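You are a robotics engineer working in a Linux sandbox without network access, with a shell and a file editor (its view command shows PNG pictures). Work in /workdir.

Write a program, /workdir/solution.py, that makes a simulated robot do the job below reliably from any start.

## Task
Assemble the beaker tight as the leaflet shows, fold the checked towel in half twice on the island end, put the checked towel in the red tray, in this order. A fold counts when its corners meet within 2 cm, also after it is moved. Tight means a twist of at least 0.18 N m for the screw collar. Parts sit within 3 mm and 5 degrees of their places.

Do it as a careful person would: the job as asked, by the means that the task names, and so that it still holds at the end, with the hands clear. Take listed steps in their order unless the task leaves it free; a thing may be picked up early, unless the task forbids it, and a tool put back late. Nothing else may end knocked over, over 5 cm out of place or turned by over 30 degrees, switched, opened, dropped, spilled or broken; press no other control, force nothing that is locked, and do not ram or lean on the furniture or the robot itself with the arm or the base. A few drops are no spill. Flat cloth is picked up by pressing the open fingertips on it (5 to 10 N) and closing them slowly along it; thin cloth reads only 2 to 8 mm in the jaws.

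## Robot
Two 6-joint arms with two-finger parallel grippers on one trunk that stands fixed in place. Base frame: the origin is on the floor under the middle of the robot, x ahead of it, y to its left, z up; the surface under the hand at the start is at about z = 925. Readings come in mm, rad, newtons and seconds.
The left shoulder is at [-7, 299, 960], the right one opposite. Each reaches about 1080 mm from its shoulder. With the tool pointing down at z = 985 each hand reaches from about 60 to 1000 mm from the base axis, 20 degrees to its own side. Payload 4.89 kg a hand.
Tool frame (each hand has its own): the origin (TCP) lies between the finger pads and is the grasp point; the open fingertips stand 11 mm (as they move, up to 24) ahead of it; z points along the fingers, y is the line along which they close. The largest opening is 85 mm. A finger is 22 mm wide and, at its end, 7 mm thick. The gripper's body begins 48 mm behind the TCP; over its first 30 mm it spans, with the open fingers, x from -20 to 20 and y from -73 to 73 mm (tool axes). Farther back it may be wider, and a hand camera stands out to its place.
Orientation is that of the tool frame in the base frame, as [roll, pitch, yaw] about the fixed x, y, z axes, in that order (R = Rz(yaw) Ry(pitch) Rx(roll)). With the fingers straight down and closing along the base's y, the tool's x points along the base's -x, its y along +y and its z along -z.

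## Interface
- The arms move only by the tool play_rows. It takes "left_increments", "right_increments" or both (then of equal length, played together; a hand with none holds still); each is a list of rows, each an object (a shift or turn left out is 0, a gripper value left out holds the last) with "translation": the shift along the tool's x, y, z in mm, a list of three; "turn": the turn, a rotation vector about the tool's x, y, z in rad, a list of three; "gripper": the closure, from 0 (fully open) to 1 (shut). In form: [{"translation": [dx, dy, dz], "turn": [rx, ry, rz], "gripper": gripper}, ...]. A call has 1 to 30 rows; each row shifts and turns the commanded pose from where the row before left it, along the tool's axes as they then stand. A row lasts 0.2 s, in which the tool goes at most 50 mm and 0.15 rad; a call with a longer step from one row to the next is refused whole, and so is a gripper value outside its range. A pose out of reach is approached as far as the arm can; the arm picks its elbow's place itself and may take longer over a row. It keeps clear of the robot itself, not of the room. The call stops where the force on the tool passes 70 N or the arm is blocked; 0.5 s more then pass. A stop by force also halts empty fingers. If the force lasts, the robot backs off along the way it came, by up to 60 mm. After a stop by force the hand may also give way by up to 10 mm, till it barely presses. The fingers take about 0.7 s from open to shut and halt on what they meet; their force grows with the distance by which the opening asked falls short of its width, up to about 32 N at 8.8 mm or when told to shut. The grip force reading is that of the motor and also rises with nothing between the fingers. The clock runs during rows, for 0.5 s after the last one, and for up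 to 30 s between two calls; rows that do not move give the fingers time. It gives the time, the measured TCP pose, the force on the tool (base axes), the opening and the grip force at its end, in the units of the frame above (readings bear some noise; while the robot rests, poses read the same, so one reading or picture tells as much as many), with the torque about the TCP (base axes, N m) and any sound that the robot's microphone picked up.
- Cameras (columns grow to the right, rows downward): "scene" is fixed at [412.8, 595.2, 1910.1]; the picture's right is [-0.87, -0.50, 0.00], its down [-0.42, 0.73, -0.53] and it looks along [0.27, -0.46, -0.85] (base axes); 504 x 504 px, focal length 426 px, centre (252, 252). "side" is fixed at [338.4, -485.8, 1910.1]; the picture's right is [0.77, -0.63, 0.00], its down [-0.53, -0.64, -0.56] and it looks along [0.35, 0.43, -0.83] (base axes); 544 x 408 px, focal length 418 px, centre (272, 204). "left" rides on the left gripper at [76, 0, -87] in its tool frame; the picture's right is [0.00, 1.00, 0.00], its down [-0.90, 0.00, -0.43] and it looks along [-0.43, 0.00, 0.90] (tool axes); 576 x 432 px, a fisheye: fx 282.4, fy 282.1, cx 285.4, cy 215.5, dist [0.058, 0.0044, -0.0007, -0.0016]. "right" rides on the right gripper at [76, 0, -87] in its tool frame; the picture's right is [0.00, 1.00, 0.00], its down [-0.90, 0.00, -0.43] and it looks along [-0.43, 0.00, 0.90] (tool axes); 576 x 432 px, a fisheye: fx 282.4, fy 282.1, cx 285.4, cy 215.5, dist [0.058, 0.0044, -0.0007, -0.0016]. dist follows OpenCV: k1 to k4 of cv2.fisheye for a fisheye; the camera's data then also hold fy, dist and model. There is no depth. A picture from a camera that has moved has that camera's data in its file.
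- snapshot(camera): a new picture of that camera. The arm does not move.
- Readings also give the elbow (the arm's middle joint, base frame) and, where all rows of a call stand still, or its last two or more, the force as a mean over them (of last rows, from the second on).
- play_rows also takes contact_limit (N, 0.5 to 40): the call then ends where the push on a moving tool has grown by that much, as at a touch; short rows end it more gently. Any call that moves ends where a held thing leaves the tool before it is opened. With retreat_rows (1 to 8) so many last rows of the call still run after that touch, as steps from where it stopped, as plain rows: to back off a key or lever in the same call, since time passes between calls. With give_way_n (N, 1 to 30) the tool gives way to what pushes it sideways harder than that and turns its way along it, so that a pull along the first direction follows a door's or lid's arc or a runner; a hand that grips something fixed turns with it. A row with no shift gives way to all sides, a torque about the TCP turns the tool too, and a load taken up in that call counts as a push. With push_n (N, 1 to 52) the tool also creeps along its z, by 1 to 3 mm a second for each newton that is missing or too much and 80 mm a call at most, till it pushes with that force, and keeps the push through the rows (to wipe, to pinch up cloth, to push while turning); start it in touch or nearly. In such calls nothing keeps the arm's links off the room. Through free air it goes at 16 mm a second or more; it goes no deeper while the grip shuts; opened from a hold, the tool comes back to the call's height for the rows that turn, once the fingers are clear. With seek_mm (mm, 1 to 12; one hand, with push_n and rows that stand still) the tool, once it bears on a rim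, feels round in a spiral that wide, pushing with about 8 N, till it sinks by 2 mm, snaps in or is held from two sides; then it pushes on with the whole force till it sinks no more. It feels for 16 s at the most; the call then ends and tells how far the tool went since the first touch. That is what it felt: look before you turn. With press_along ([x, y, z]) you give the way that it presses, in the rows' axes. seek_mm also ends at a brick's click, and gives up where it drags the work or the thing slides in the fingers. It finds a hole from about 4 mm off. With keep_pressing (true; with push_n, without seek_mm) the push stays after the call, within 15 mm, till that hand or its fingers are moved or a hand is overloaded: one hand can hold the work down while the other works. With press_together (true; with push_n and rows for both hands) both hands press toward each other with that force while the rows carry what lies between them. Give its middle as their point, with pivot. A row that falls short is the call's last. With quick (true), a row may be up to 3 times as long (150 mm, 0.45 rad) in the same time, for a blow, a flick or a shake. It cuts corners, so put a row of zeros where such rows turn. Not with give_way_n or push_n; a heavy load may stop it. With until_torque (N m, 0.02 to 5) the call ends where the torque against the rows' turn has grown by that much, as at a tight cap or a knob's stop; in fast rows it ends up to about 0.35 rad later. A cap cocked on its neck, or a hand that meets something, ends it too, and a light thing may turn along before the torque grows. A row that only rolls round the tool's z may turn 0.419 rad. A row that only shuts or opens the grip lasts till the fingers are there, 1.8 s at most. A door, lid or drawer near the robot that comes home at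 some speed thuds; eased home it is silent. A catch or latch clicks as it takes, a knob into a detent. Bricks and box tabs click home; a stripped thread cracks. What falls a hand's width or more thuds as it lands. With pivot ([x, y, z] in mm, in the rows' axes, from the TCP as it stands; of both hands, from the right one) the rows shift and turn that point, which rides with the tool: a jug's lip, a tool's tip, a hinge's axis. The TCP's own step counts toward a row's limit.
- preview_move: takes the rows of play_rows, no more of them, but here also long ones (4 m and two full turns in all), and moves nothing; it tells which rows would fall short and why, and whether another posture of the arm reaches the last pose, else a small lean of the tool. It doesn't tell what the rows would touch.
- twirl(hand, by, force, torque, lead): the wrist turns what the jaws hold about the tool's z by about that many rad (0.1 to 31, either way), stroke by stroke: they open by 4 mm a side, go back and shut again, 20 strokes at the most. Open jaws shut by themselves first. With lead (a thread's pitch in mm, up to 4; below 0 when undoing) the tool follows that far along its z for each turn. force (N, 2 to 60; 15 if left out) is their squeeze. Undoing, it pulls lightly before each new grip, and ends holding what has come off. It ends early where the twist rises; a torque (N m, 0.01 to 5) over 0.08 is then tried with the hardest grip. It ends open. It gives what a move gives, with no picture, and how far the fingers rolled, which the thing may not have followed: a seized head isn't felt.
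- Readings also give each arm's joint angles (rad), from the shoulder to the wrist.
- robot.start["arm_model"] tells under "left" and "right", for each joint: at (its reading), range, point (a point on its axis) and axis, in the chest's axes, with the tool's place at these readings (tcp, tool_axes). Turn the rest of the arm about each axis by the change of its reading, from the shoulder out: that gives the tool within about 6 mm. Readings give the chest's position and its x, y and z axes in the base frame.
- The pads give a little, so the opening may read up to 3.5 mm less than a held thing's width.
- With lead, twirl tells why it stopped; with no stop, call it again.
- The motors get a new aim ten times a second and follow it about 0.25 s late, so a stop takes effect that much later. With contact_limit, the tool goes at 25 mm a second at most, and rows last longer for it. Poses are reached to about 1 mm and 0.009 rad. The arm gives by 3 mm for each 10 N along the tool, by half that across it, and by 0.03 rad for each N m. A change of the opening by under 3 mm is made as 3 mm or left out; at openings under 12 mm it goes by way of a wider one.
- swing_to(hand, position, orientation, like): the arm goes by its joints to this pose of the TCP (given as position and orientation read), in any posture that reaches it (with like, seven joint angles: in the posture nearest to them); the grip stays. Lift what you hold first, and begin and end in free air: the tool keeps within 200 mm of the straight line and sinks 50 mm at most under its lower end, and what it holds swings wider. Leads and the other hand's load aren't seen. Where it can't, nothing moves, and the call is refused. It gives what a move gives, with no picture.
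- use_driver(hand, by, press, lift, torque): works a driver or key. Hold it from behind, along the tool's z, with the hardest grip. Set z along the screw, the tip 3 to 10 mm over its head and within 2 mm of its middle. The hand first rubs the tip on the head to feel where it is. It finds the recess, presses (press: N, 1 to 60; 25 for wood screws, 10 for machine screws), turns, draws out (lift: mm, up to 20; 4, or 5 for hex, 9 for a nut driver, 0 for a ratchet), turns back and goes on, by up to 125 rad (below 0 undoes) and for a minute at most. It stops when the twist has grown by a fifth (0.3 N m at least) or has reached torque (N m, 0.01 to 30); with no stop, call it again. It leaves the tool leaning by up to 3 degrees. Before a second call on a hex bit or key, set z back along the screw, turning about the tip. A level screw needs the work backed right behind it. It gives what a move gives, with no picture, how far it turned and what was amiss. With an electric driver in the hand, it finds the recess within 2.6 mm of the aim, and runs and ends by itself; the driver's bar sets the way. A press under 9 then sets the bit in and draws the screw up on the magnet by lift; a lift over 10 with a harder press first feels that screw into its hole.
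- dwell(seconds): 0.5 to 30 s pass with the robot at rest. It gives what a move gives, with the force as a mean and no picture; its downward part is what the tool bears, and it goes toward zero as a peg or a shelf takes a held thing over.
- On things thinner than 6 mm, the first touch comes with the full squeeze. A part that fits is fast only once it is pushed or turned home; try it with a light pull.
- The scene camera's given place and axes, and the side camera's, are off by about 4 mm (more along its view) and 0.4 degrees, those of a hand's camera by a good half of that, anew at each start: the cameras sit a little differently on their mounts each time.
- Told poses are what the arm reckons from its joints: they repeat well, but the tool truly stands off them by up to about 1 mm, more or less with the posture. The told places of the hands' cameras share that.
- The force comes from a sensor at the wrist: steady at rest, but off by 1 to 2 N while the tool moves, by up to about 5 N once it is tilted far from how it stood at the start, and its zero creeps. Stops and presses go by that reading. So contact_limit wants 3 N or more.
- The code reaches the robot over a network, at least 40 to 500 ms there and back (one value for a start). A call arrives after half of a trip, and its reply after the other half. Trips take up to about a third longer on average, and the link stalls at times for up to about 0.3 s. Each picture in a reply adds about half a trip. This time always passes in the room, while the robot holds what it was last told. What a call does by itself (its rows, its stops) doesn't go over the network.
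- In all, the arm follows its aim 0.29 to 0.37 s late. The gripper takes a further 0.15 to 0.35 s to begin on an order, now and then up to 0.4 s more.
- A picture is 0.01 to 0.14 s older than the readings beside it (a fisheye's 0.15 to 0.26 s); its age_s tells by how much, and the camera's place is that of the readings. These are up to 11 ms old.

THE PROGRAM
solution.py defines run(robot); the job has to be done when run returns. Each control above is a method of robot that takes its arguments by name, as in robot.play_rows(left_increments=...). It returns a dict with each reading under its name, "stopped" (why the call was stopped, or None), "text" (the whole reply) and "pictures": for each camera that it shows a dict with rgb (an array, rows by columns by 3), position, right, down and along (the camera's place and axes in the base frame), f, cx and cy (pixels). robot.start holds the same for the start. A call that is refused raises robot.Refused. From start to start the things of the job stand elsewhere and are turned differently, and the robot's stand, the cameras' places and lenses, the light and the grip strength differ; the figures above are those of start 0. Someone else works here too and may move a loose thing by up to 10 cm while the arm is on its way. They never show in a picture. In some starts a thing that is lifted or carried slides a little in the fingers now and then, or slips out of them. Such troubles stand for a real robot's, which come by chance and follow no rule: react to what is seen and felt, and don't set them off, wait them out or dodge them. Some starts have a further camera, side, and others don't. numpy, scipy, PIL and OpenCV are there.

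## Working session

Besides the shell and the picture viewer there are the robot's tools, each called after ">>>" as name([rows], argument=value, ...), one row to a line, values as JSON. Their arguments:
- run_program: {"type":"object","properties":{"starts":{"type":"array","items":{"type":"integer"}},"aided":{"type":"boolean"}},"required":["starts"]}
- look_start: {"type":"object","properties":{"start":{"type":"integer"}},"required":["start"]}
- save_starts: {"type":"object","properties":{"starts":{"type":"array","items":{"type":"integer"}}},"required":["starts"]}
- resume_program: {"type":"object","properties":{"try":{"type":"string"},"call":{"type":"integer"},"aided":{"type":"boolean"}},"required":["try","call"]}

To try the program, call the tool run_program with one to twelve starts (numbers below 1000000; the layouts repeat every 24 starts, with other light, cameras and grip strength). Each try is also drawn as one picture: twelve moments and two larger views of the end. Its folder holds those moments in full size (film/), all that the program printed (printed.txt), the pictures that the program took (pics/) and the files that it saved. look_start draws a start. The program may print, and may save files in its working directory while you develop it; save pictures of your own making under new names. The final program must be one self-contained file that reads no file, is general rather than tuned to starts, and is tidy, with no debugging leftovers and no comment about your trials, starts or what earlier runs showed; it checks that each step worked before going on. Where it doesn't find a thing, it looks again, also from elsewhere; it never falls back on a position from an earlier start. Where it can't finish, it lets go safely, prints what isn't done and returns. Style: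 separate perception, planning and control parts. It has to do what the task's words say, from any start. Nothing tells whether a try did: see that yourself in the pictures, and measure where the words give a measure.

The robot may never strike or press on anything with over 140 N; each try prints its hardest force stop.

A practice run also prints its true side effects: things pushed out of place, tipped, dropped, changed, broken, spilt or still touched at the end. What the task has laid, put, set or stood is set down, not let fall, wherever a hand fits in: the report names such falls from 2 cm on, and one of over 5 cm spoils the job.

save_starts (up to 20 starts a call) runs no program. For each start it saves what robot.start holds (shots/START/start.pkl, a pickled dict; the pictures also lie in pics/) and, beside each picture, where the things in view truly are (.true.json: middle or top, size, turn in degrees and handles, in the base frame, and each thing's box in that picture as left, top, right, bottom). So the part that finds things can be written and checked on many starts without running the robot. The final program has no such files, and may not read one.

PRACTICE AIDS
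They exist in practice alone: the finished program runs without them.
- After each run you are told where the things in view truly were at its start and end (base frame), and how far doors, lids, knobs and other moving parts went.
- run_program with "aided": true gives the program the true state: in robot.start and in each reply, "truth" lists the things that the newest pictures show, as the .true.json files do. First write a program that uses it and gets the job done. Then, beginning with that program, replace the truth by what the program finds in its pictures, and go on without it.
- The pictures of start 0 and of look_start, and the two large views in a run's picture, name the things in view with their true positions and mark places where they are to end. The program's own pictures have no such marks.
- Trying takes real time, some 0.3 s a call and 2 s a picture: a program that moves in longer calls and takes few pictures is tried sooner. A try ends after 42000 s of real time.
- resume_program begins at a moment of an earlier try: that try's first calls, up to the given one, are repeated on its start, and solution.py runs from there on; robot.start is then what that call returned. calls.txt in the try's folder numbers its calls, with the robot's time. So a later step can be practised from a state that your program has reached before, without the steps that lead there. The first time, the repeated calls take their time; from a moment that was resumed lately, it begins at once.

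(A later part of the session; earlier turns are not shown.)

```bash
cd /workdir && ls && wc -l dev/src/* dev/*.py && cat build.sh
```

```text
build.sh
dev
montage.py
pics
runs
shots
solution.py
start0
tl.sh
v
    84 dev/src/a_head.py
    92 dev/src/b0_shapes.py
   205 dev/src/b1_view.py
   127 dev/src/b2_parts.py
   148 dev/src/b3_flat.py
    51 dev/src/c0_arm.py
   201 dev/src/c1_grips.py
    63 dev/src/c2_folds.py
   133 dev/src/d0_hand.py
   338 dev/src/d1_beaker.py
   128 dev/src/d2_towel.py
    11 dev/src/e_job.py
    67 dev/ba.py
    89 dev/base0.py
    27 dev/cam.py
    40 dev/collect_body.py
   114 dev/debug.py
    19 dev/debug_towel.py
    12 dev/ed.py
    24 dev/lib.py
    12 dev/pics.py
    24 dev/t1.py
     6 dev/t10.py
    11 dev/t11.py
    12 dev/t2.py
     7 dev/t3.py
    24 dev/t4.py
    38 dev/t5.py
    16 dev/t6.py
    14 dev/t7.py
    11 dev/t8.py
    29 dev/t9.py
    43 dev/x1.py
    31 dev/x2.py
     5 dev/xr.py
    11 dev/xt.py
  2267 total
#!/bin/sh
# build.sh [final|extra.py]
cd /workdir
if [ "$1" = final ]; then cat dev/src/[a-e]*.py > solution.py; else cat dev/src/[a-e]*.py $1 dev/debug.py > solution.py; fi
python -m py_compile solution.py && rm -rf __pycache__
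```

```bash
cd /workdir && cat dev/src/c2_folds.py dev/src/d2_towel.py dev/src/e_job.py
```

```text
def tips_at(point, height, inward, side, lean=0.0):
    """The tool pose with the shut fingertips at a height over a point, closing along inward.

    The camera is on the left (side 1) or the right (side -1) as seen along inward; a lean lowers the outer finger.
    """
    left = np.cross(Z, inward)
    R = turned(-lean * left) @ np.c_[side * left, np.cross(-Z, side * left), -Z]
    return Pose(at_height(point, TABLE + height) - tip_ahead(0) * R[:, 2], R)


def tips_of(tool):
    return at_height(tool(tip_ahead(0) * Z), TABLE)


@dataclass
class Pinch:
    """Where a hand takes an edge of the towel: so far from one of its corners, with the outer finger just outside."""
    corner: np.ndarray
    inward: np.ndarray
    toward: int
    inset: float
    side: int
    opening: float
    lean: float = 0.05
    outside: float = 3.0

    @property
    def along(self):
        """The way from the corner along the edge."""
        return self.toward * np.cross(Z, self.inward)

    @property
    def point(self):
        return self.corner + self.inset * self.along + (self.opening / 2 - self.outside) * self.inward

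    def pose(self, height, ahead=0.0, lean=0.0):
        return tips_at(self.point + ahead * self.inward, height, self.inward, self.side, lean)


def rising(length):
    """The first half of a fold's arc as (way, height) pairs, for so long a run of cloth from the fingers."""
    return length * np.array([(0.04, 0.19), (0.22, 0.36), (0.5, 0.444)])


def landing(length, height):
    """The second half of the arc, the way counted from its end."""
    return [(-0.225 * length, 0.265 * length), (-15, height + 18), (0, height)]


# The way and the height of the fingertips as they lift the folded towel, and from the tray's middle as they lay it.
LIFTING = [(0, 40), (60, 120), (130, 190), (140, 235)]
LAYING = [(100, 235), (100, 185), (75, 160), (10, 105), (-50, 45), (-63, 20)]


def laying_way(tray, side, arm):
    """The way along the tray in which the towel is to run off from the fingers, such that the arm can lay it."""
    long = tray.forward if tray.size[0] > tray.size[1] else tray.leftward
    for way in (long, -long):
        if arm.reaches(*(tips_at(tray.centre + ahead * way, height, way, side) for ahead, height in LAYING + [(-105, 110)])):
            return way
    raise Trouble('the tray is out of reach')


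class Folder:
    """Folds the towel and lays it in the tray."""

    def __init__(self, rig, scene):
        self.rig, self.scene = rig, scene
        self.size = None

    def go(self, hand, goal, step=45.0):
        if hand.pose.p[2] < TABLE + 110:
            hand.rise(TABLE + 120 - hand.pose.p[2])
        hand.travel(goal, max(TABLE + 120, cruising_height(hand.pose.p, goal.p, 30, self.scene.obstacles())), step)

    def park(self, hand):
        self.go(hand, Pose(at_height(hand.arm.points[0] + 340 * X, 1230), pointing_down()))

    def look_at(self, hand, target, distance):
        self.go(hand, looking_at(at_height(target, TABLE), 0, distance, hand.mount, hand.arm, 0.2, 0.36))
        return hand.look()

    def survey(self, around):
        """Look from above with both hands, and give the towel's outline."""
        left, right = self.rig.left, self.rig.right
        for shift in (0, -120, 100):
            views = [self.look_at(hand, around + shift * X + aside * Y, 400) for hand, aside in ((right, -170), (left, 170))]
            self.scene.tray = find_tray(views) or self.scene.tray
            towel = find_towel(views)
            if towel and towel.whole:
                return towel
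            around = towel.centre if towel else around
        raise Trouble('the towel is not to be seen')

    def carry(self, ways, step):
        """Take hands with cloth in them through lists of poses."""
        if not self.rig.follow(ways, step) or min(hand.opening for hand in ways) < 0.8:
            raise Trouble('the towel has left the fingers')

    def pinch(self, pinches, height):
        """Press the open fingertips on the towel's edge and close them slowly along it."""
        rig = self.rig
        for hand, pinch in pinches.items():
            hand.set_opening(pinch.opening)
            self.go(hand, pinch.pose(100, lean=pinch.lean))
        rig.follow({hand: [pinch.pose(height + 25, lean=pinch.lean)] for hand, pinch in pinches.items()}, 20)
        for hand, pinch in pinches.items():
            pinch.corner = find_corner([hand.look()], pinch.corner, (pinch.inward, pinch.along), (90, 130))
            if pinch.corner is None:
                raise Trouble('the towel is not where it was')
        rig.follow({hand: [pinch.pose(rise, lean=pinch.lean) for rise in (height + 15, height)]
                    for hand, pinch in pinches.items()}, 8)
        closing = lambda pinch: [{'gripper': share} for share in np.linspace(closure(pinch.opening), 1, 11)[1:]]
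        rig.play({hand: [STILL] * 3 + closing(pinch) + [STILL] * 2 for hand, pinch in pinches.items()}, push_n=8)
        rig.set_openings(pinches, 0)

    def let_go(self, tips, inward, height, opening):
        """Open the fingers, and stroke the end of the cloth out flat with them. tips gives points and camera sides."""
        self.rig.set_openings(tips, opening)
        self.rig.follow({hand: [tips_at(point + 46 * inward, height, *axes)] for hand, (point, axes) in tips.items()}, 8)
        self.rig.follow({hand: [hand.pose.shifted(100 * Z)] for hand in tips}, 15)

    def fold(self, pinches, length, drag, layers):
        """Pinch an edge, draw the towel straight, and lay that edge on the opposite one."""
        self.pinch(pinches, 3 + 2 * layers)
        low, spread = 10 + 12 * layers, 4 * (len(pinches) - 1)
        for pinch in pinches.values():
            pinch.corner = pinch.corner - spread * pinch.along
        self.carry({hand: [pinch.pose(low + 6, -10)] for hand, pinch in pinches.items()}, 8)
        self.carry({hand: [pinch.pose(low, -drag)] for hand, pinch in pinches.items()}, 10)
        run = length - 39 - 2 * layers
        self.carry({hand: [pinch.pose(height, ahead - drag) for ahead, height in rising(run)]
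                    for hand, pinch in pinches.items()}, 12)
        views, ends = [hand.look() for hand in pinches], {}
        for hand, pinch in pinches.items():
            start = pinch.point - drag * pinch.inward
            supposed = start + run * pinch.inward - pinch.inset * pinch.along
            seen = find_corner(views, supposed, (-pinch.inward, pinch.along), (run / 2 - 40, 140))
            end = (supposed if seen is None else seen) + pinch.inset * pinch.along
            ends[hand] = end - (length + 2 - (end - start) @ pinch.inward) * pinch.inward
        height = 4 + 4 * layers
        self.carry({hand: [tips_at(ends[hand] + ahead * pinch.inward, rise, pinch.inward, pinch.side)
                           for ahead, rise in landing(run, height)] for hand, pinch in pinches.items()}, 9)
        inward = next(iter(pinches.values())).inward
        self.let_go({hand: (ends[hand], (inward, pinch.side)) for hand, pinch in pinches.items()}, inward, height, 30)

    def fold_away(self, towel):
        """The first fold: the near edge onto the far one, after the towel is drawn out from beside the board."""
        inward, corners = towel.forward, towel.corners
        pinches = {self.rig.right: Pinch(corners[0], inward, 1, 18, -1, 44),
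                   self.rig.left: Pinch(corners[3], inward, -1, 18, 1, 44)}
        beside = (corners[1] - self.scene.board.corners[3]) @ inward
        drag = np.clip(min(beside - 65, corners[[0, 3], 0].min() - 320), 40, 260)
        self.fold(pinches, towel.size[0], drag, 1)

    def fold_across(self, towel):
        """The second fold: the right end onto the left one, after that is drawn clear of the tray."""
        inward, corners = towel.leftward, towel.corners
        hand, other = sorted((self.rig.left, self.rig.right),
                             key=lambda one: norm((corners - one.arm.points[0])[:, :2]).max())
        self.park(other)
        self.fold({hand: Pinch(corners[1], inward, 1, towel.size[0] / 2 - 5, 1, 46)}, towel.size[1], 50, 2)

    def lay_in_tray(self, towel):
        """Take the folded towel by its open end and lay it lengthwise in the tray."""
        hand, scene = self.rig.left, self.scene
        self.park(self.rig.right)
        pinch = Pinch(towel.corners[2], -towel.leftward, -1, towel.size[0] / 2 - 10, -1, 54, 0.16, 5)
        self.pinch({hand: pinch}, 10)
        self.carry({hand: [pinch.pose(LIFTING[0][1])]}, 8)
        self.carry({hand: [pinch.pose(height, ahead) for ahead, height in LIFTING[1:]]}, 12)
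        for _ in range(2):
            way = laying_way(scene.tray, pinch.side, hand.arm)
            middle = scene.tray.centre + 10 * np.cross(Z, way)
            poses = [tips_at(middle + ahead * way, height, way, pinch.side) for ahead, height in LAYING]
            hand.travel(poses[0], poses[0].p[2], 15)
            scene.tray = find_tray([hand.look()], way) or scene.tray
        self.carry({hand: poses[1:]}, 8)
        self.let_go({hand: (tips_of(poses[-1]), (way, pinch.side))}, -way, 20, 36)

    def finish(self):
        towel = self.survey(np.array([720.0, 50, TABLE]))
        self.fold_away(towel)
        towel = self.survey(at_height(tips_of(self.rig.left.pose) + tips_of(self.rig.right.pose), 0) / 2 - 75 * X)
        self.fold_across(towel)
        towel = self.survey(towel.centre + 55 * towel.leftward)
        self.lay_in_tray(towel)
        self.look_at(self.rig.left, self.scene.tray.centre, 330)
        DEBUG('final', find_towel([self.rig.left.look()], TABLE + 10), self.scene.tray)


# ======================================================================================================
# The job
# ======================================================================================================

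def run(robot):
    rig, scene = Rig(robot), Scene()
    rig.left.calibrate(Pose(np.array([430.0, 330, 1230]), pointing_down(0, 0.15)))
    rig.right.calibrate(Pose(np.array([470.0, -330, 1230]), pointing_down(0, 0.15)))
    Assembler(rig.right, scene).assemble()
```

```bash
cd /workdir && cat dev/src/a_head.py dev/src/b3_flat.py dev/src/d0_hand.py
```

```text
"""Assemble the beaker, fold the checked towel in half twice and lay it in the red tray.

Lengths are in mm, angles in rad and forces in N; places are in the base frame unless said otherwise.
The parts of the file: shapes, perception, planning, control, and the job itself.
"""
from dataclasses import dataclass, field

import cv2
import numpy as np
from scipy import ndimage
from scipy.spatial.transform import Rotation

X, Y, Z = np.eye(3)
TABLE = 925.0


class Trouble(Exception):
    """A step that did not work."""


def unit(v):
    v = np.asarray(v, float)
    return v / (np.linalg.norm(v, axis=-1, keepdims=True) + 1e-12)


def norm(v):
    return np.linalg.norm(v, axis=-1)


def turned(rotvec):
    return cv2.Rodrigues(np.asarray(rotvec, float))[0]


def rotvec(R):
    return Rotation.from_matrix(R).as_rotvec()


def angle_between(a, b):
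    return float(np.arccos(np.clip(unit(a) @ unit(b), -1, 1)))


def turn_onto(a, b):
    """The smallest rotation that takes the direction a to the direction b."""
    axis = np.cross(a, b)
    return turned(unit(axis if norm(axis) > 1e-9 else np.cross(a, [0.6, 0.8, 0])) * angle_between(a, b))


def heading(angle):
    return np.array([np.cos(angle), np.sin(angle), 0.0])


def at_height(point, z):
    return np.array([point[0], point[1], z], float)


@dataclass
class Pose:
    p: np.ndarray
    R: np.ndarray = field(default_factory=lambda: np.eye(3))

    def __call__(self, points):
        return np.asarray(points, float) @ self.R.T + self.p

    def __matmul__(self, other):
        return Pose(self(other.p), self.R @ other.R)

    def inverse(self):
        return Pose(-self.R.T @ self.p, self.R.T)

    def shifted(self, by):
        return Pose(self.p + by, self.R)

    def toward(self, other, share):
        return Pose(self.p + share * (other.p - self.p), self.R @ turned(share * rotvec(self.R.T @ other.R)))

    @property
    def axis(self):
        return self.R[:, 2]


def pointing_down(yaw=0.0, pitch=0.0):
    """Tool axes with the camera behind the fingers as seen along yaw, and the fingers pitched forward."""
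    return turned(yaw * Z) @ turned(-pitch * Y) @ np.diag([-1.0, 1.0, -1.0])


@dataclass
class Quad:
    """Four corners on the island, anticlockwise from the near right one."""
    corners: np.ndarray

    @property
    def centre(self):
        return self.corners.mean(axis=0)

    @property
    def forward(self):
        return unit(self.corners[1] + self.corners[2] - self.corners[0] - self.corners[3])

    @property
    def leftward(self):
        return np.cross(Z, self.forward)

    @property
    def size(self):
        sides = norm(np.roll(self.corners, -1, axis=0) - self.corners)
        return (sides[:2] + sides[2:]) / 2

    def outside(self, points):
        """How far the points lie outside; below 0 inside."""
        sides = np.roll(self.corners, -1, axis=0) - self.corners
        return np.max([(points - corner) @ unit(np.cross(side, Z)) for corner, side in zip(self.corners, sides)], axis=0)


class PlanView:
    """The island from above at one height, put together from several views."""

    def __init__(self, views, z, cell=2.0, low=(220, -850), high=(1120, 700)):
        self.views, self.z, self.cell = views, z, cell
        xs, ys = np.arange(low[0], high[0], cell), np.arange(low[1], high[1], cell)
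        self.places = np.stack(np.broadcast_arrays(xs[:, None], ys[None], z), axis=-1).astype(np.float32)
        self.uv = [view.project(self.places) for view in views]
        self.seen = np.array([sample(view.sees(), uv) > 0.5 for view, uv in zip(views, self.uv)])

    def where(self, test):
        """The cells that pass the test in most of the views that show them."""
        votes = np.array([sample(np.float32(test(view)), uv) for view, uv in zip(self.views, self.uv)])
        return np.uint8((votes * self.seen).sum(axis=0) > 0.51 * self.seen.sum(axis=0))

    def tidied(self, mask, operation, width):
        disc = cv2.getStructuringElement(cv2.MORPH_ELLIPSE, (int(width / self.cell) | 1,) * 2)
        return cv2.morphologyEx(mask, operation, disc, borderType=cv2.BORDER_CONSTANT, borderValue=0)

    @staticmethod
    def largest(mask):
        labels, count = ndimage.label(mask)
        return labels == np.bincount(labels.ravel())[1:].argmax() + 1 if count else np.zeros(mask.shape, bool)

    def rectangle(self, mask):
        corners = cv2.boxPoints(cv2.minAreaRect(np.ascontiguousarray(self.places[mask][:, :2])))
        offsets = corners - corners.mean(axis=0)
        corners = corners[np.argsort(np.arctan2(offsets[:, 1], offsets[:, 0]))]
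        first = np.argmin([(corners[k] + corners[k - 1])[0] - (corners[k - 2] + corners[k - 3])[0] for k in range(4)])
        return Quad(np.c_[np.roll(corners, -first, axis=0), np.full(4, self.z)])


BOARD_TOP = TABLE + 12
TRAY_RIM = TABLE + 35
TRAY_SIZE = (214, 294)


def find_board(views):
    plan = PlanView(views, BOARD_TOP)
    wood = plan.where(lambda view: (np.abs(view.red - view.blue - 0.55) < 0.22) & (view.blue < -0.2) & (view.red > 0.08))
    wood = plan.tidied(wood, cv2.MORPH_OPEN, 10) > 0
    if plan.largest(wood).sum() * plan.cell ** 2 < 20000:
        return None
    core = plan.rectangle(plan.largest(wood))
    longer = Quad(core.corners + np.outer([-70, 70, 70, -70], core.forward))
    return plan.rectangle(wood & (longer.outside(plan.places) < 0))


def find_clutter(views):
    """Points on the heap of orange cloth beside the board."""
    plan = PlanView(views, TABLE + 25, 8.0)
    heap = plan.tidied(plan.where(lambda view: (view.red > 0.28) & (view.blue < -0.4)), cv2.MORPH_OPEN, 24)
    return plan.places[plan.tidied(heap, cv2.MORPH_ERODE, 24) > 0] + 20 * Z


def find_tray(views, way=None):
    """The tray's rim. Where a way along it is given, the end in that way may be hidden."""
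    plan = PlanView(views, TRAY_RIM)
    red = plan.tidied(plan.where(lambda view: (view.red > 0.3) & (view.blue > -0.3 * view.red)), cv2.MORPH_OPEN, 4)
    red = plan.largest(plan.tidied(red, cv2.MORPH_CLOSE, 10))
    if red.sum() * plan.cell ** 2 < 8000:
        return None
    tray = plan.rectangle(red)
    if way is not None:
        axis = max((tray.forward, tray.leftward, -tray.forward, -tray.leftward), key=lambda axis: axis @ way)
        runs = tray.corners @ axis
        tray = Quad(tray.corners + np.outer((runs > runs.mean()) * (TRAY_SIZE[1] - np.ptp(runs)), axis))
    return tray if np.abs(np.sort(tray.size) - TRAY_SIZE).max() < 18 else None


@dataclass
class Cloth(Quad):
    """The towel's outline. fill is the share of the four corners' area that it covers, stray what lies outside."""
    fill: float
    stray: float
    whole: bool


def stripes_in(plan):
    """The cells that show the towel's green stripes."""
    green = plan.where(lambda view: (np.minimum(-view.red, -view.blue) > 0.13) & (view.light > -0.9) & (view.blue > -0.6))
    return plan.tidied(green, cv2.MORPH_OPEN, 3)


def find_corner(views, corner, ways, lengths):
    """The towel's corner near a supposed one, or None. Its two edges run off the given ways, flat for such lengths."""
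    plan = PlanView(views, corner[2], 1.0, corner - 200, corner + 200)
    runs = (plan.places[stripes_in(plan) > 0] - corner) @ np.transpose(ways)
    runs = runs[np.all((runs > -30) & (runs < lengths), axis=1)]
    if len(runs) < 300:
        return None
    shift = np.sort(runs, axis=0)[8] - 1
    return corner + shift @ np.array(ways) if np.abs(shift).max() < 24 else None


def find_towel(views, z=TABLE + 2):
    plan = PlanView(views, z, 1.5)
    stripes = stripes_in(plan)
    cloth = plan.largest(plan.tidied(stripes, cv2.MORPH_CLOSE, 44))
    if cloth.sum() * plan.cell ** 2 < 8000:
        return None
    frame, points = plan.rectangle(cloth), plan.places[cloth & (stripes > 0)]
    lines = []
    for start, end in zip(frame.corners, np.roll(frame.corners, -1, axis=0)):
        along = unit(end - start)
        out = np.cross(along, Z)
        u, v = (points - start) @ along, (points - start) @ out
        bins = np.int32(u / norm(end - start) * max(3, int(norm(end - start) / 38)) * 0.999)
        ends = np.array([(u[bins == k][v[bins == k].argmax()], v[bins == k].max()) for k in np.unique(bins)])
        slope = np.median([(b[1] - a[1]) / (b[0] - a[0]) for a in ends for b in ends if b[0] > a[0] + 25])
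        offset = np.median(ends[:, 1] - slope * ends[:, 0]) + plan.cell / 2
        normal = out - slope * along
        lines.append(np.r_[normal[:2], normal @ (start + offset * out)])
    pairs = [np.array([lines[k - 1], lines[k]]) for k in range(4)]
    quad = Quad(np.array([at_height(np.linalg.solve(pair[:, :2], pair[:, 2]), z) for pair in pairs]))
    depth = quad.outside(plan.places)
    return Cloth(quad.corners, cloth[depth < -12].mean(), max(0.0, np.percentile(depth[cloth], 99.9)),
                 plan.seen.any(axis=0)[np.abs(depth) < 8].mean() > 0.97)


# ======================================================================================================
# Control
# ======================================================================================================

STILL = {}


def closure(opening):
    return float(np.clip(1 - opening / WIDEST, 0, 1))


def rows_along(poses):
    return [{'translation': (a.R.T @ (b.p - a.p)).tolist(), 'turn': rotvec(a.R.T @ b.R).tolist()}
            for a, b in zip(poses, poses[1:])]


class Rig:
    """The robot: both hands, and its latest readings."""

    def __init__(self, robot):
        self.robot, self.reading, self.sounds = robot, robot.start, ''
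        self.left, self.right = Hand(self, 'left'), Hand(self, 'right')

    def play(self, rows, **options):
        """Play rows, given by hand. Tells whether they ran to their end."""
        for first in range(0, max(map(len, rows.values())), 30):
            chunks = {hand.side + '_increments': some[first:first + 30] for hand, some in rows.items()}
            self.reading = self.robot.play_rows(**chunks, **options)
            self.sounds += ' '.join(line for line in self.reading['text'].splitlines() if line.startswith('heard'))
            if self.reading['stopped']:
                return False
        return True

    def follow(self, ways, step=45.0, **options):
        """Take hands through equally long lists of poses, in straight lines and in time with each other."""
        paths = {hand: [hand.pose] for hand in ways}
        for goals in zip(*ways.values()):
            legs = [(path[-1], goal) for path, goal in zip(paths.values(), goals)]
            count = max(max(norm(b.p - a.p) / step, norm(rotvec(a.R.T @ b.R)) / 0.12) for a, b in legs) // 1 + 1
            for path, (a, b) in zip(paths.values(), legs):
                path += [a.toward(b, share) for share in np.arange(1, count + 1) / count]
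        return self.play({hand: rows_along(path) + [STILL] for hand, path in paths.items()}, **options)

    def set_openings(self, hands, opening):
        self.play({hand: [{'gripper': closure(opening)}] for hand in hands})


class Hand:
    """One arm with its gripper and its camera."""

    def __init__(self, rig, side):
        self.rig, self.side, self.arm = rig, side, ArmModel(rig.reading, side)
        self.mount = self.cast = None

    def read(self, name):
        return np.array(self.rig.reading[f'{self.side}_{name}'], float)

    @property
    def pose(self):
        return Pose(self.read('position'), Rotation.from_euler('xyz', self.read('orientation')).as_matrix())

    @property
    def opening(self):
        return float(self.read('grip_width'))

    @property
    def joints(self):
        return self.read('joint angles')[self.arm.used]

    def play(self, rows, **options):
        return self.rig.play({self: rows}, **options)

    def move(self, *poses, step=45.0, **options):
        return self.rig.follow({self: poses}, step, **options)

    def rise(self, distance):
        return self.move(self.pose.shifted(distance * Z), step=20)

    def trim(self, goal):
        """Take up what a move has left over."""
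        for _ in range(3):
            if norm(goal.p - self.pose.p) > 0.3 or norm(rotvec(goal.R.T @ self.pose.R)) > 0.004:
                self.move(goal)

    def travel(self, goal, height=0.0, step=45.0):
        """Go to a pose by way of a height, turning the way that the joints allow."""
        start, ends = self.pose, (self.joints, self.arm.solve(goal, 0.05))
        if ends[1] is None:
            raise Trouble('a pose is out of reach')
        first, last = (at_height(pose.p, max(pose.p[2], height)) for pose in (start, goal))
        while last[2] > goal.p[2] and self.arm.solve(Pose(last, goal.R), 0.05) is None:
            last = last + 15 * unit(at_height(self.arm.points[0] - last, 0))
        turning = np.abs(ends[1] - ends[0])[[0, -1]].sum() + angle_between(start.axis, goal.axis)
        shares = np.linspace(0, 1, int(max(norm(last - first) / step, turning / 0.13)) + 2)
        turns = [Rotation.from_matrix(self.arm.forward(ends[0] + s * (ends[1] - ends[0]))[0].R) for s in shares]
        across = [Pose(first + s * (last - first), R.as_matrix()) for s, R in zip(shares[1:-1], turns[1:-1])]
        if not self.move(Pose(first, start.R), *across, Pose(last, goal.R), goal, step=step):
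            raise Trouble('a move was stopped: ' + self.rig.reading['stopped'])

    def go(self, goal, obstacles, carried=None, step=45.0):
        """Travel to a pose over whatever stands in the way; carried are the points of a load, in the tool frame."""
        body = np.vstack(gripper_pieces(self.opening) + ([] if carried is None else [carried]))
        hang = max(-(body @ pose.R[2]).min() for pose in (self.pose, self.pose.toward(goal, 0.5), goal))
        self.travel(goal, cruising_height(self.pose.p, goal.p, hang, obstacles), step)

    def press(self, force, count=6):
        """Press straight down, for so many rows. The push stays on until the next one changes it."""
        self.play([STILL] * count, push_n=force, press_along=list(self.pose.R.T @ -Z))

    def ease(self):
        self.press(1, 8)

    def set_opening(self, opening):
        self.rig.set_openings([self], opening)

    def look(self):
        self.play([STILL])
        picture = self.rig.robot.snapshot(camera=self.side)['pictures'][self.side]
        return View(picture, self.pose, self.opening, self.mount, self.cast)

    def calibrate(self, goal):
        """Learn the camera's mounting and colours, over the bare island."""
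        self.set_opening(WIDEST)
        for back in (0, 40, 80):
            self.travel(goal.shifted(-back * X), self.pose.p[2])
            view = self.look()
            mount, support = calibrate(view)
            if support > 0.6:
                self.mount, self.cast = mount, view.cast
                return
        raise Trouble(f'the {self.side} camera does not show its fingers')
```

```bash
cd /workdir && cat dev/src/d1_beaker.py
```

```text
@dataclass
class Load:
    """A part between the fingers: its pose in the tool frame, and the opening that it reads."""
    shape: Shape
    held: Pose
    width: float


class Handler:
    """Finds, takes and puts down the beaker's parts with one hand."""

    def __init__(self, hand, scene):
        self.hand, self.scene, self.load = hand, scene, None

    def go(self, goal, step=45.0):
        self.hand.go(goal, self.scene.obstacles(), self.load and self.load.held(self.load.shape.points), step)

    def look(self):
        view = self.hand.look()
        view.carried = [(self.load.shape, view.tool @ self.load.held)] if self.load else []
        return view

    def views_of(self, target, distance, yaws):
        views = []
        for yaw in yaws:
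            self.go(looking_at(target, yaw, distance + 60 * bool(self.load), self.hand.mount, self.hand.arm))
            views.append(self.look())
        return views

    def floors(self, shape):
        return [TABLE, BOARD_TOP] + [BOARD_TOP + 13] * (shape is RING)

    def survey(self):
        """Find the board, what stands around it and, as far as they show, the parts."""
        scene = self.scene
        for middle in ([760, -330], [700, -450], [700, -150]):
            views = self.views_of(at_height(middle, TABLE), 400, (0.9, -0.9, 0))
            scene.board = find_board(views)
            if scene.board:
                break
        else:
            raise Trouble('the board with the parts is not to be seen')
        scene.clutter = find_clutter(views)
        for shape in (RING, CUP, COLLAR, POST, SPOUT, COVER):
            pose, support = Finder(shape, views, scene.others(shape)).search(scene.board.centre, 200, self.floors(shape))
            if support > shape.sure:
                scene.note(shape, pose)

    def close_views(self, shape):
        """Two near views of a shape, from the side on which less stands in the way."""
        middle = self.scene.poses[shape](shape.middle)
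        offsets = self.scene.obstacles(shape, *self.scene.fitted) - middle
        in_way = lambda yaw: np.sum(norm(offsets - np.outer(offsets[:, 2], Z - 0.5 * heading(yaw))) < 45)
        yaws = min([(0.9, -0.9), (1.7, 0), (0, -1.7)], key=lambda pair: sum(map(in_way, pair)))
        return self.views_of(middle, 230 + 0.4 * shape.height, yaws)

    def confirm(self, shape):
        """Look from near by where a shape is noted, and correct the note. Gives the views if it is there."""
        for _ in range(3):
            views, noted = self.close_views(shape), self.scene.poses[shape]
            finder = Finder(shape, views, self.scene.hiding(shape))
            pose, support = finder.follow(noted)
            if support < shape.sure + 0.12:
                pose, support = max((pose, support), finder.search(noted.p, 110, self.floors(shape)), key=lambda fit: fit[1])
            if support < shape.sure - 0.1:
                break
            self.scene.note(shape, pose)
            if norm(pose(shape.middle) - noted(shape.middle)) < 30:
                return views if support > shape.sure else None
        return None

    def locate(self, shape):
        """Find a shape, if need be by looking round for it, and give two near views of it."""
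        scene = self.scene
        last = scene.poses[shape].p if shape in scene.poses else scene.board.centre
        places = [last, scene.board.centre] + [last + 220 * heading(a) for a in np.radians([180, 120, 240, 60, 300])]
        views = shape in scene.poses and self.confirm(shape)
        while places and not views:
            place = at_height(np.clip(places.pop(0)[:2], [430, -650], [850, 100]), TABLE)
            finder = Finder(shape, self.views_of(place, 380, (0.9, 0, -0.9)), scene.others(shape))
            pose, support = finder.search(place, 230, self.floors(shape))
            if support > shape.sure - 0.1:
                scene.note(shape, pose)
                views = self.confirm(shape)
        if not views:
            raise Trouble(f'the {shape.name} is not to be found')
        return views

    def still_there(self, shape, view):
        return Finder(shape, [view], self.scene.hiding(shape)).support(self.scene.poses[shape]) > 0.12

    def check_load(self):
        """Measure how the held part sits in the fingers, and give the view."""
        view, load = self.look(), self.load
        pose, support = Finder(load.shape, [view]).refine_held(view.tool @ load.held, view.tool)
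        if abs(self.hand.opening - load.width) > 4 or support < 0.1:
            self.load = None
            self.scene.poses[load.shape] = resting(load.shape, np.eye(3), at_height(view.tool(load.held.p), TABLE))
            raise Trouble(f'the {load.shape.name} has left the fingers')
        change = norm(pose(load.shape.points) - view.tool(load.held(load.shape.points))).max()
        if support > 0.2 and (change > 2.5 or not load.shape.round):
            load.held, view.carried = view.tool.inverse() @ pose, [(load.shape, pose)]
        return view

    def take(self, shape, grip, views):
        """Close the fingers on a located shape and lift it a little."""
        hand, scene, first = self.hand, self.scene, self.scene.poses[shape]
        hand.set_opening(grip.opening)
        brink = 8 + tip_ahead(grip.opening) - (grip.tool.inverse()(shape.points)[:, 2].min() if shape.round else 0)
        self.go(backed_off(first @ grip.tool, brink + 30))
        hand.move(backed_off(first @ grip.tool, brink), step=5, contact_limit=6)
        last = self.look()
        pose, _ = Finder(shape, views + [last], scene.hiding(shape)).settled(first)
        if shape.round:
            pose = Pose(pose.p, turn_onto(first.axis, pose.axis) @ first.R)
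        scene.poses[shape], tool = pose, pose @ grip.tool
        if self.still_there(shape, last):
            hand.trim(backed_off(tool, brink))
            if hand.move(tool, step=5, contact_limit=6) or norm(hand.pose.p - tool.p) < 2.5:
                hand.set_opening(grip.width - 3 if shape is COVER else 0)
                if abs(hand.opening - grip.width) < 3.5:
                    self.load = Load(shape, hand.pose.inverse() @ pose if shape.round else grip.held.inverse(), hand.opening)
                    del scene.poses[shape]
                    hand.rise(18)
                    return self.check_load()
                hand.set_opening(grip.opening)
        hand.move(backed_off(tool, brink + 30), step=20)
        raise Trouble(f'the fingers have missed the {shape.name}')

    def tool_for(self, target):
        return target @ self.load.held.inverse()

    def lower_onto(self, target, beyond):
        """Lower the held part from just above to a pose, and on till it touches. Gives how far above it stops."""
        self.hand.move(self.tool_for(target).shifted(-beyond * Z), step=2.5, contact_limit=4)
        return self.height_over(target)

    def height_over(self, target):
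        return self.hand.pose(self.load.held.p)[2] - target.p[2]

    def release(self):
        load, self.load = self.load, None
        self.scene.note(load.shape, self.hand.pose @ load.held)
        self.hand.set_opening(load.width + 16)
        self.hand.move(backed_off(self.hand.pose, 55), step=15)

    def put_down(self, target):
        self.go(self.tool_for(target).shifted(25 * Z), 25)
        self.check_load()
        self.hand.trim(self.tool_for(target).shifted(10 * Z))
        self.lower_onto(target, 15)
        self.release()

    def fetch(self, shape):
        """Have a part in the hand, held so that it can be fitted."""
        arm, scene = self.hand.arm, self.scene
        if self.load:
            return self.check_load()
        for _ in range(3):
            views = self.locate(shape)
            pose = scene.poses[shape]
            grip = choose_grip(shape, pose, grips_for(shape), scene, arm)
            if grip:
                return self.take(shape, grip, views)
            grip = shape is RING and choose_grip(shape, pose, list(band_grips()), scene, arm)
            if not grip:
                break
            self.take(shape, grip, views)
            spot = scene.free_spot(scene.board.corners[3] - 100 * X, 110)
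            self.put_down(handier_pose(pose, self.load.held, spot, scene, arm))
        raise Trouble(f'the {shape.name} cannot be taken as it lies')

    def upright_at(self, place):
        """A pose of the held part with its top at that place, one that the arm can reach."""
        for R in upright_turns(self.load.shape, self.load.held, self.hand.pose):
            tool = self.tool_for(Pose(place, R))
            if self.hand.arm.reaches(tool, tool.shifted(90 * Z)):
                return Pose(place, R)
        raise Trouble(f'the place of the {self.load.shape.name} is out of reach')


def persist(step, *args, tries=5):
    """Do a step; where it doesn't work, do it anew."""
    for tries_left in reversed(range(tries)):
        try:
            return step(*args)
        except Trouble:
            if not tries_left:
                raise


class Assembler(Handler):
    """Puts the beaker together."""

    ENTRY = {RING: 22, SPOUT: 9, COLLAR: 10, COVER: 8}
    WISHED_TWIST, LEAST_TWIST = 0.30, 0.22

    def assemble(self):
        self.survey()
        persist(self.stand_cup_aside)
        for shape in (RING, SPOUT, COLLAR):
            persist(self.fit, shape)
        persist(self.tighten, tries=3)
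        persist(self.close_cover)

    def stand_cup_aside(self):
        """Stand the cup on the bare island, where the hand has room and the towel will pass it by."""
        self.fetch(CUP)
        spot = self.scene.free_spot(self.scene.board.corners[0] - 110 * X - 10 * Y, 110)
        self.put_down(self.upright_at(spot + CUP.height * Z))

    def aim(self, shape):
        """Bring the held part just over its seat on the cup, and give that seat."""
        scene, views = self.scene, []
        for rise, aside in ((55, 90), (8, 0)):
            seat = self.upright_at(scene.poses[CUP].p + SEATS[shape] * Z)
            tool = self.tool_for(seat)
            self.go(tool.shifted((self.ENTRY[shape] + rise) * Z + aside * at_height(tool.R[:, 1], 0)), 25)
            views.append(self.check_load())
            cup, support = Finder(CUP, views, scene.others(CUP)).refine(scene.poses[CUP], [3, 3, 0.2], 1e-4)
            scene.note(CUP, cup if support > 0.2 else scene.poses[CUP])
            if support < 0.2 or not self.still_there(CUP, views[-1]):
                self.locate(CUP)
                raise Trouble('the cup keeps moving')
        seat = Pose(scene.poses[CUP].p + SEATS[shape] * Z, seat.R)
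        self.hand.trim(self.tool_for(seat).shifted((self.ENTRY[shape] + 3) * Z))
        return seat

    def hook_on(self, seat, low):
        """Start the held part on the rim slantwise, and give its seat as it then lies."""
        hand = self.hand
        above, beside, drawn, level = hooking(seat, MOUTHS[self.load.shape], low)
        hand.rise(6)
        hand.move(self.tool_for(above), step=5)
        hand.trim(self.tool_for(above))
        hand.move(self.tool_for(beside), step=1.0, contact_limit=3)
        dip = self.height_over(drawn) * Z
        hand.move(self.tool_for(drawn.shifted(dip + 0.3 * Z)), step=1.0)
        hand.move(*(self.tool_for(drawn.toward(level, share).shifted(dip)) for share in np.linspace(0.2, 1, 5)))
        return Pose(at_height(level.p, seat.p[2]), seat.R)

    def slip_on(self, seat):
        """Lower the held part onto its seat; slantwise, where it catches on the rim."""
        hand, shape = self.hand, self.load.shape
        ahead = unit(at_height(hand.pose.R[:, 0] * np.sign(hand.pose.R[0, 0]), 0))
        for low in (None, ahead, np.cross(Z, ahead), -ahead):
            if self.lower_onto(seat if low is None else self.hook_on(seat, low), 3) > 2.5 and shape is not RING:
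                hand.press(10)
                hand.ease()
            if self.height_over(seat) < 2.5:
                return
        hand.rise(30)
        raise Trouble(f'the {shape.name} does not go onto the cup')

    def put_on(self, shape):
        self.fetch(shape)
        self.slip_on(self.aim(shape))
        self.release()

    def fit(self, shape):
        """Put a part on the cup, and see that it sits there."""
        scene = self.scene
        self.put_on(shape)
        views = self.locate(CUP)
        seat = Pose(scene.poses[CUP].p + SEATS[shape] * Z, scene.poses[shape].R)
        pose, support = Finder(shape, views).settled(seat)
        if support < 0.25 or norm(pose.p - seat.p) > 4 or angle_between(pose.axis, Z) > 0.1:
            raise Trouble(f'the {shape.name} does not sit in its place')
        scene.poses[shape] = Pose(seat.p, pose.R)
        scene.fitted.append(shape)

    def grip_collar(self):
        """Grip the collar by its upper step, with the wrist turned back for a long stroke."""
        hand, top = self.hand, self.scene.poses[COLLAR].p
        bearing = np.arctan2(*(top - hand.arm.points[0])[1::-1])
        tool = Pose(top + (tip_ahead(COLLAR_STEP_WIDTH) - COLLAR_STEP_HEIGHT + 1.5) * Z, pointing_down(bearing + 2.2))
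        hand.set_opening(70)
        self.go(tool.shifted(35 * Z))
        if self.still_there(CUP, self.look()) and hand.move(tool.shifted(3 * Z), step=5, contact_limit=6):
            hand.trim(tool)
            hand.set_opening(0)
            if abs(hand.opening - COLLAR_STEP_WIDTH) < 2.5:
                return
            hand.set_opening(70)
        hand.rise(40)
        self.locate(CUP)
        raise Trouble('the fingers have missed the collar')

    def tighten(self):
        """Screw the collar down. The fingertips push on its ledge, which keeps the cup from turning along."""
        hand, scene = self.hand, self.scene
        for _ in range(4):
            self.grip_collar()
            rest, twist = hand.read('moment')[2], 0.0
            hand.press(35)
            if not hand.play([{'turn': [0, 0, 0.15]}] * 30, push_n=35, until_torque=0.08):
                hand.press(52)
                for _ in range(11):
                    hand.play([{'turn': [0, 0, 0.025]}] * 3, push_n=52)
                    twist = max(twist, hand.read('moment')[2] - rest)
                    if twist > self.WISHED_TWIST:
                        break
            hand.ease()
            top = hand.pose.p + (COLLAR_STEP_HEIGHT - tip_ahead(COLLAR_STEP_WIDTH)) * Z
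            scene.note(CUP, Pose(at_height(top, scene.poses[CUP].p[2])))
            scene.poses[COLLAR] = Pose(top)
            hand.set_opening(70)
            hand.rise(35)
            if twist > self.LEAST_TWIST and top[2] - scene.poses[CUP].p[2] < TIGHT_COLLAR + 1.8:
                return
        raise Trouble('the collar does not come tight')

    def close_cover(self):
        """Put the cover on and press it home with the fingertips, till it snaps."""
        hand = self.hand
        self.fetch(COVER)
        hand.rig.sounds = ''
        self.put_on(COVER)
        if 'snap' in hand.rig.sounds:
            return
        tool = Pose(self.scene.poses[COVER].p + tip_ahead(10) * Z, pointing_down())
        self.go(tool.shifted(25 * Z))
        hand.set_opening(10)
        if self.still_there(CUP, self.look()):
            hand.trim(tool.shifted(10 * Z))
            hand.move(tool.shifted(-5 * Z), step=2.5, contact_limit=4)
            for force in (15, 30, 42, 52):
                hand.press(force, 8)
                if 'snap' in hand.rig.sounds:
                    break
            hand.ease()
        snapped = 'snap' in hand.rig.sounds
        hand.rise(60)
        hand.set_opening(WIDEST)
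        if not snapped:
            self.locate(CUP)
            raise Trouble('the cover does not snap on')
```

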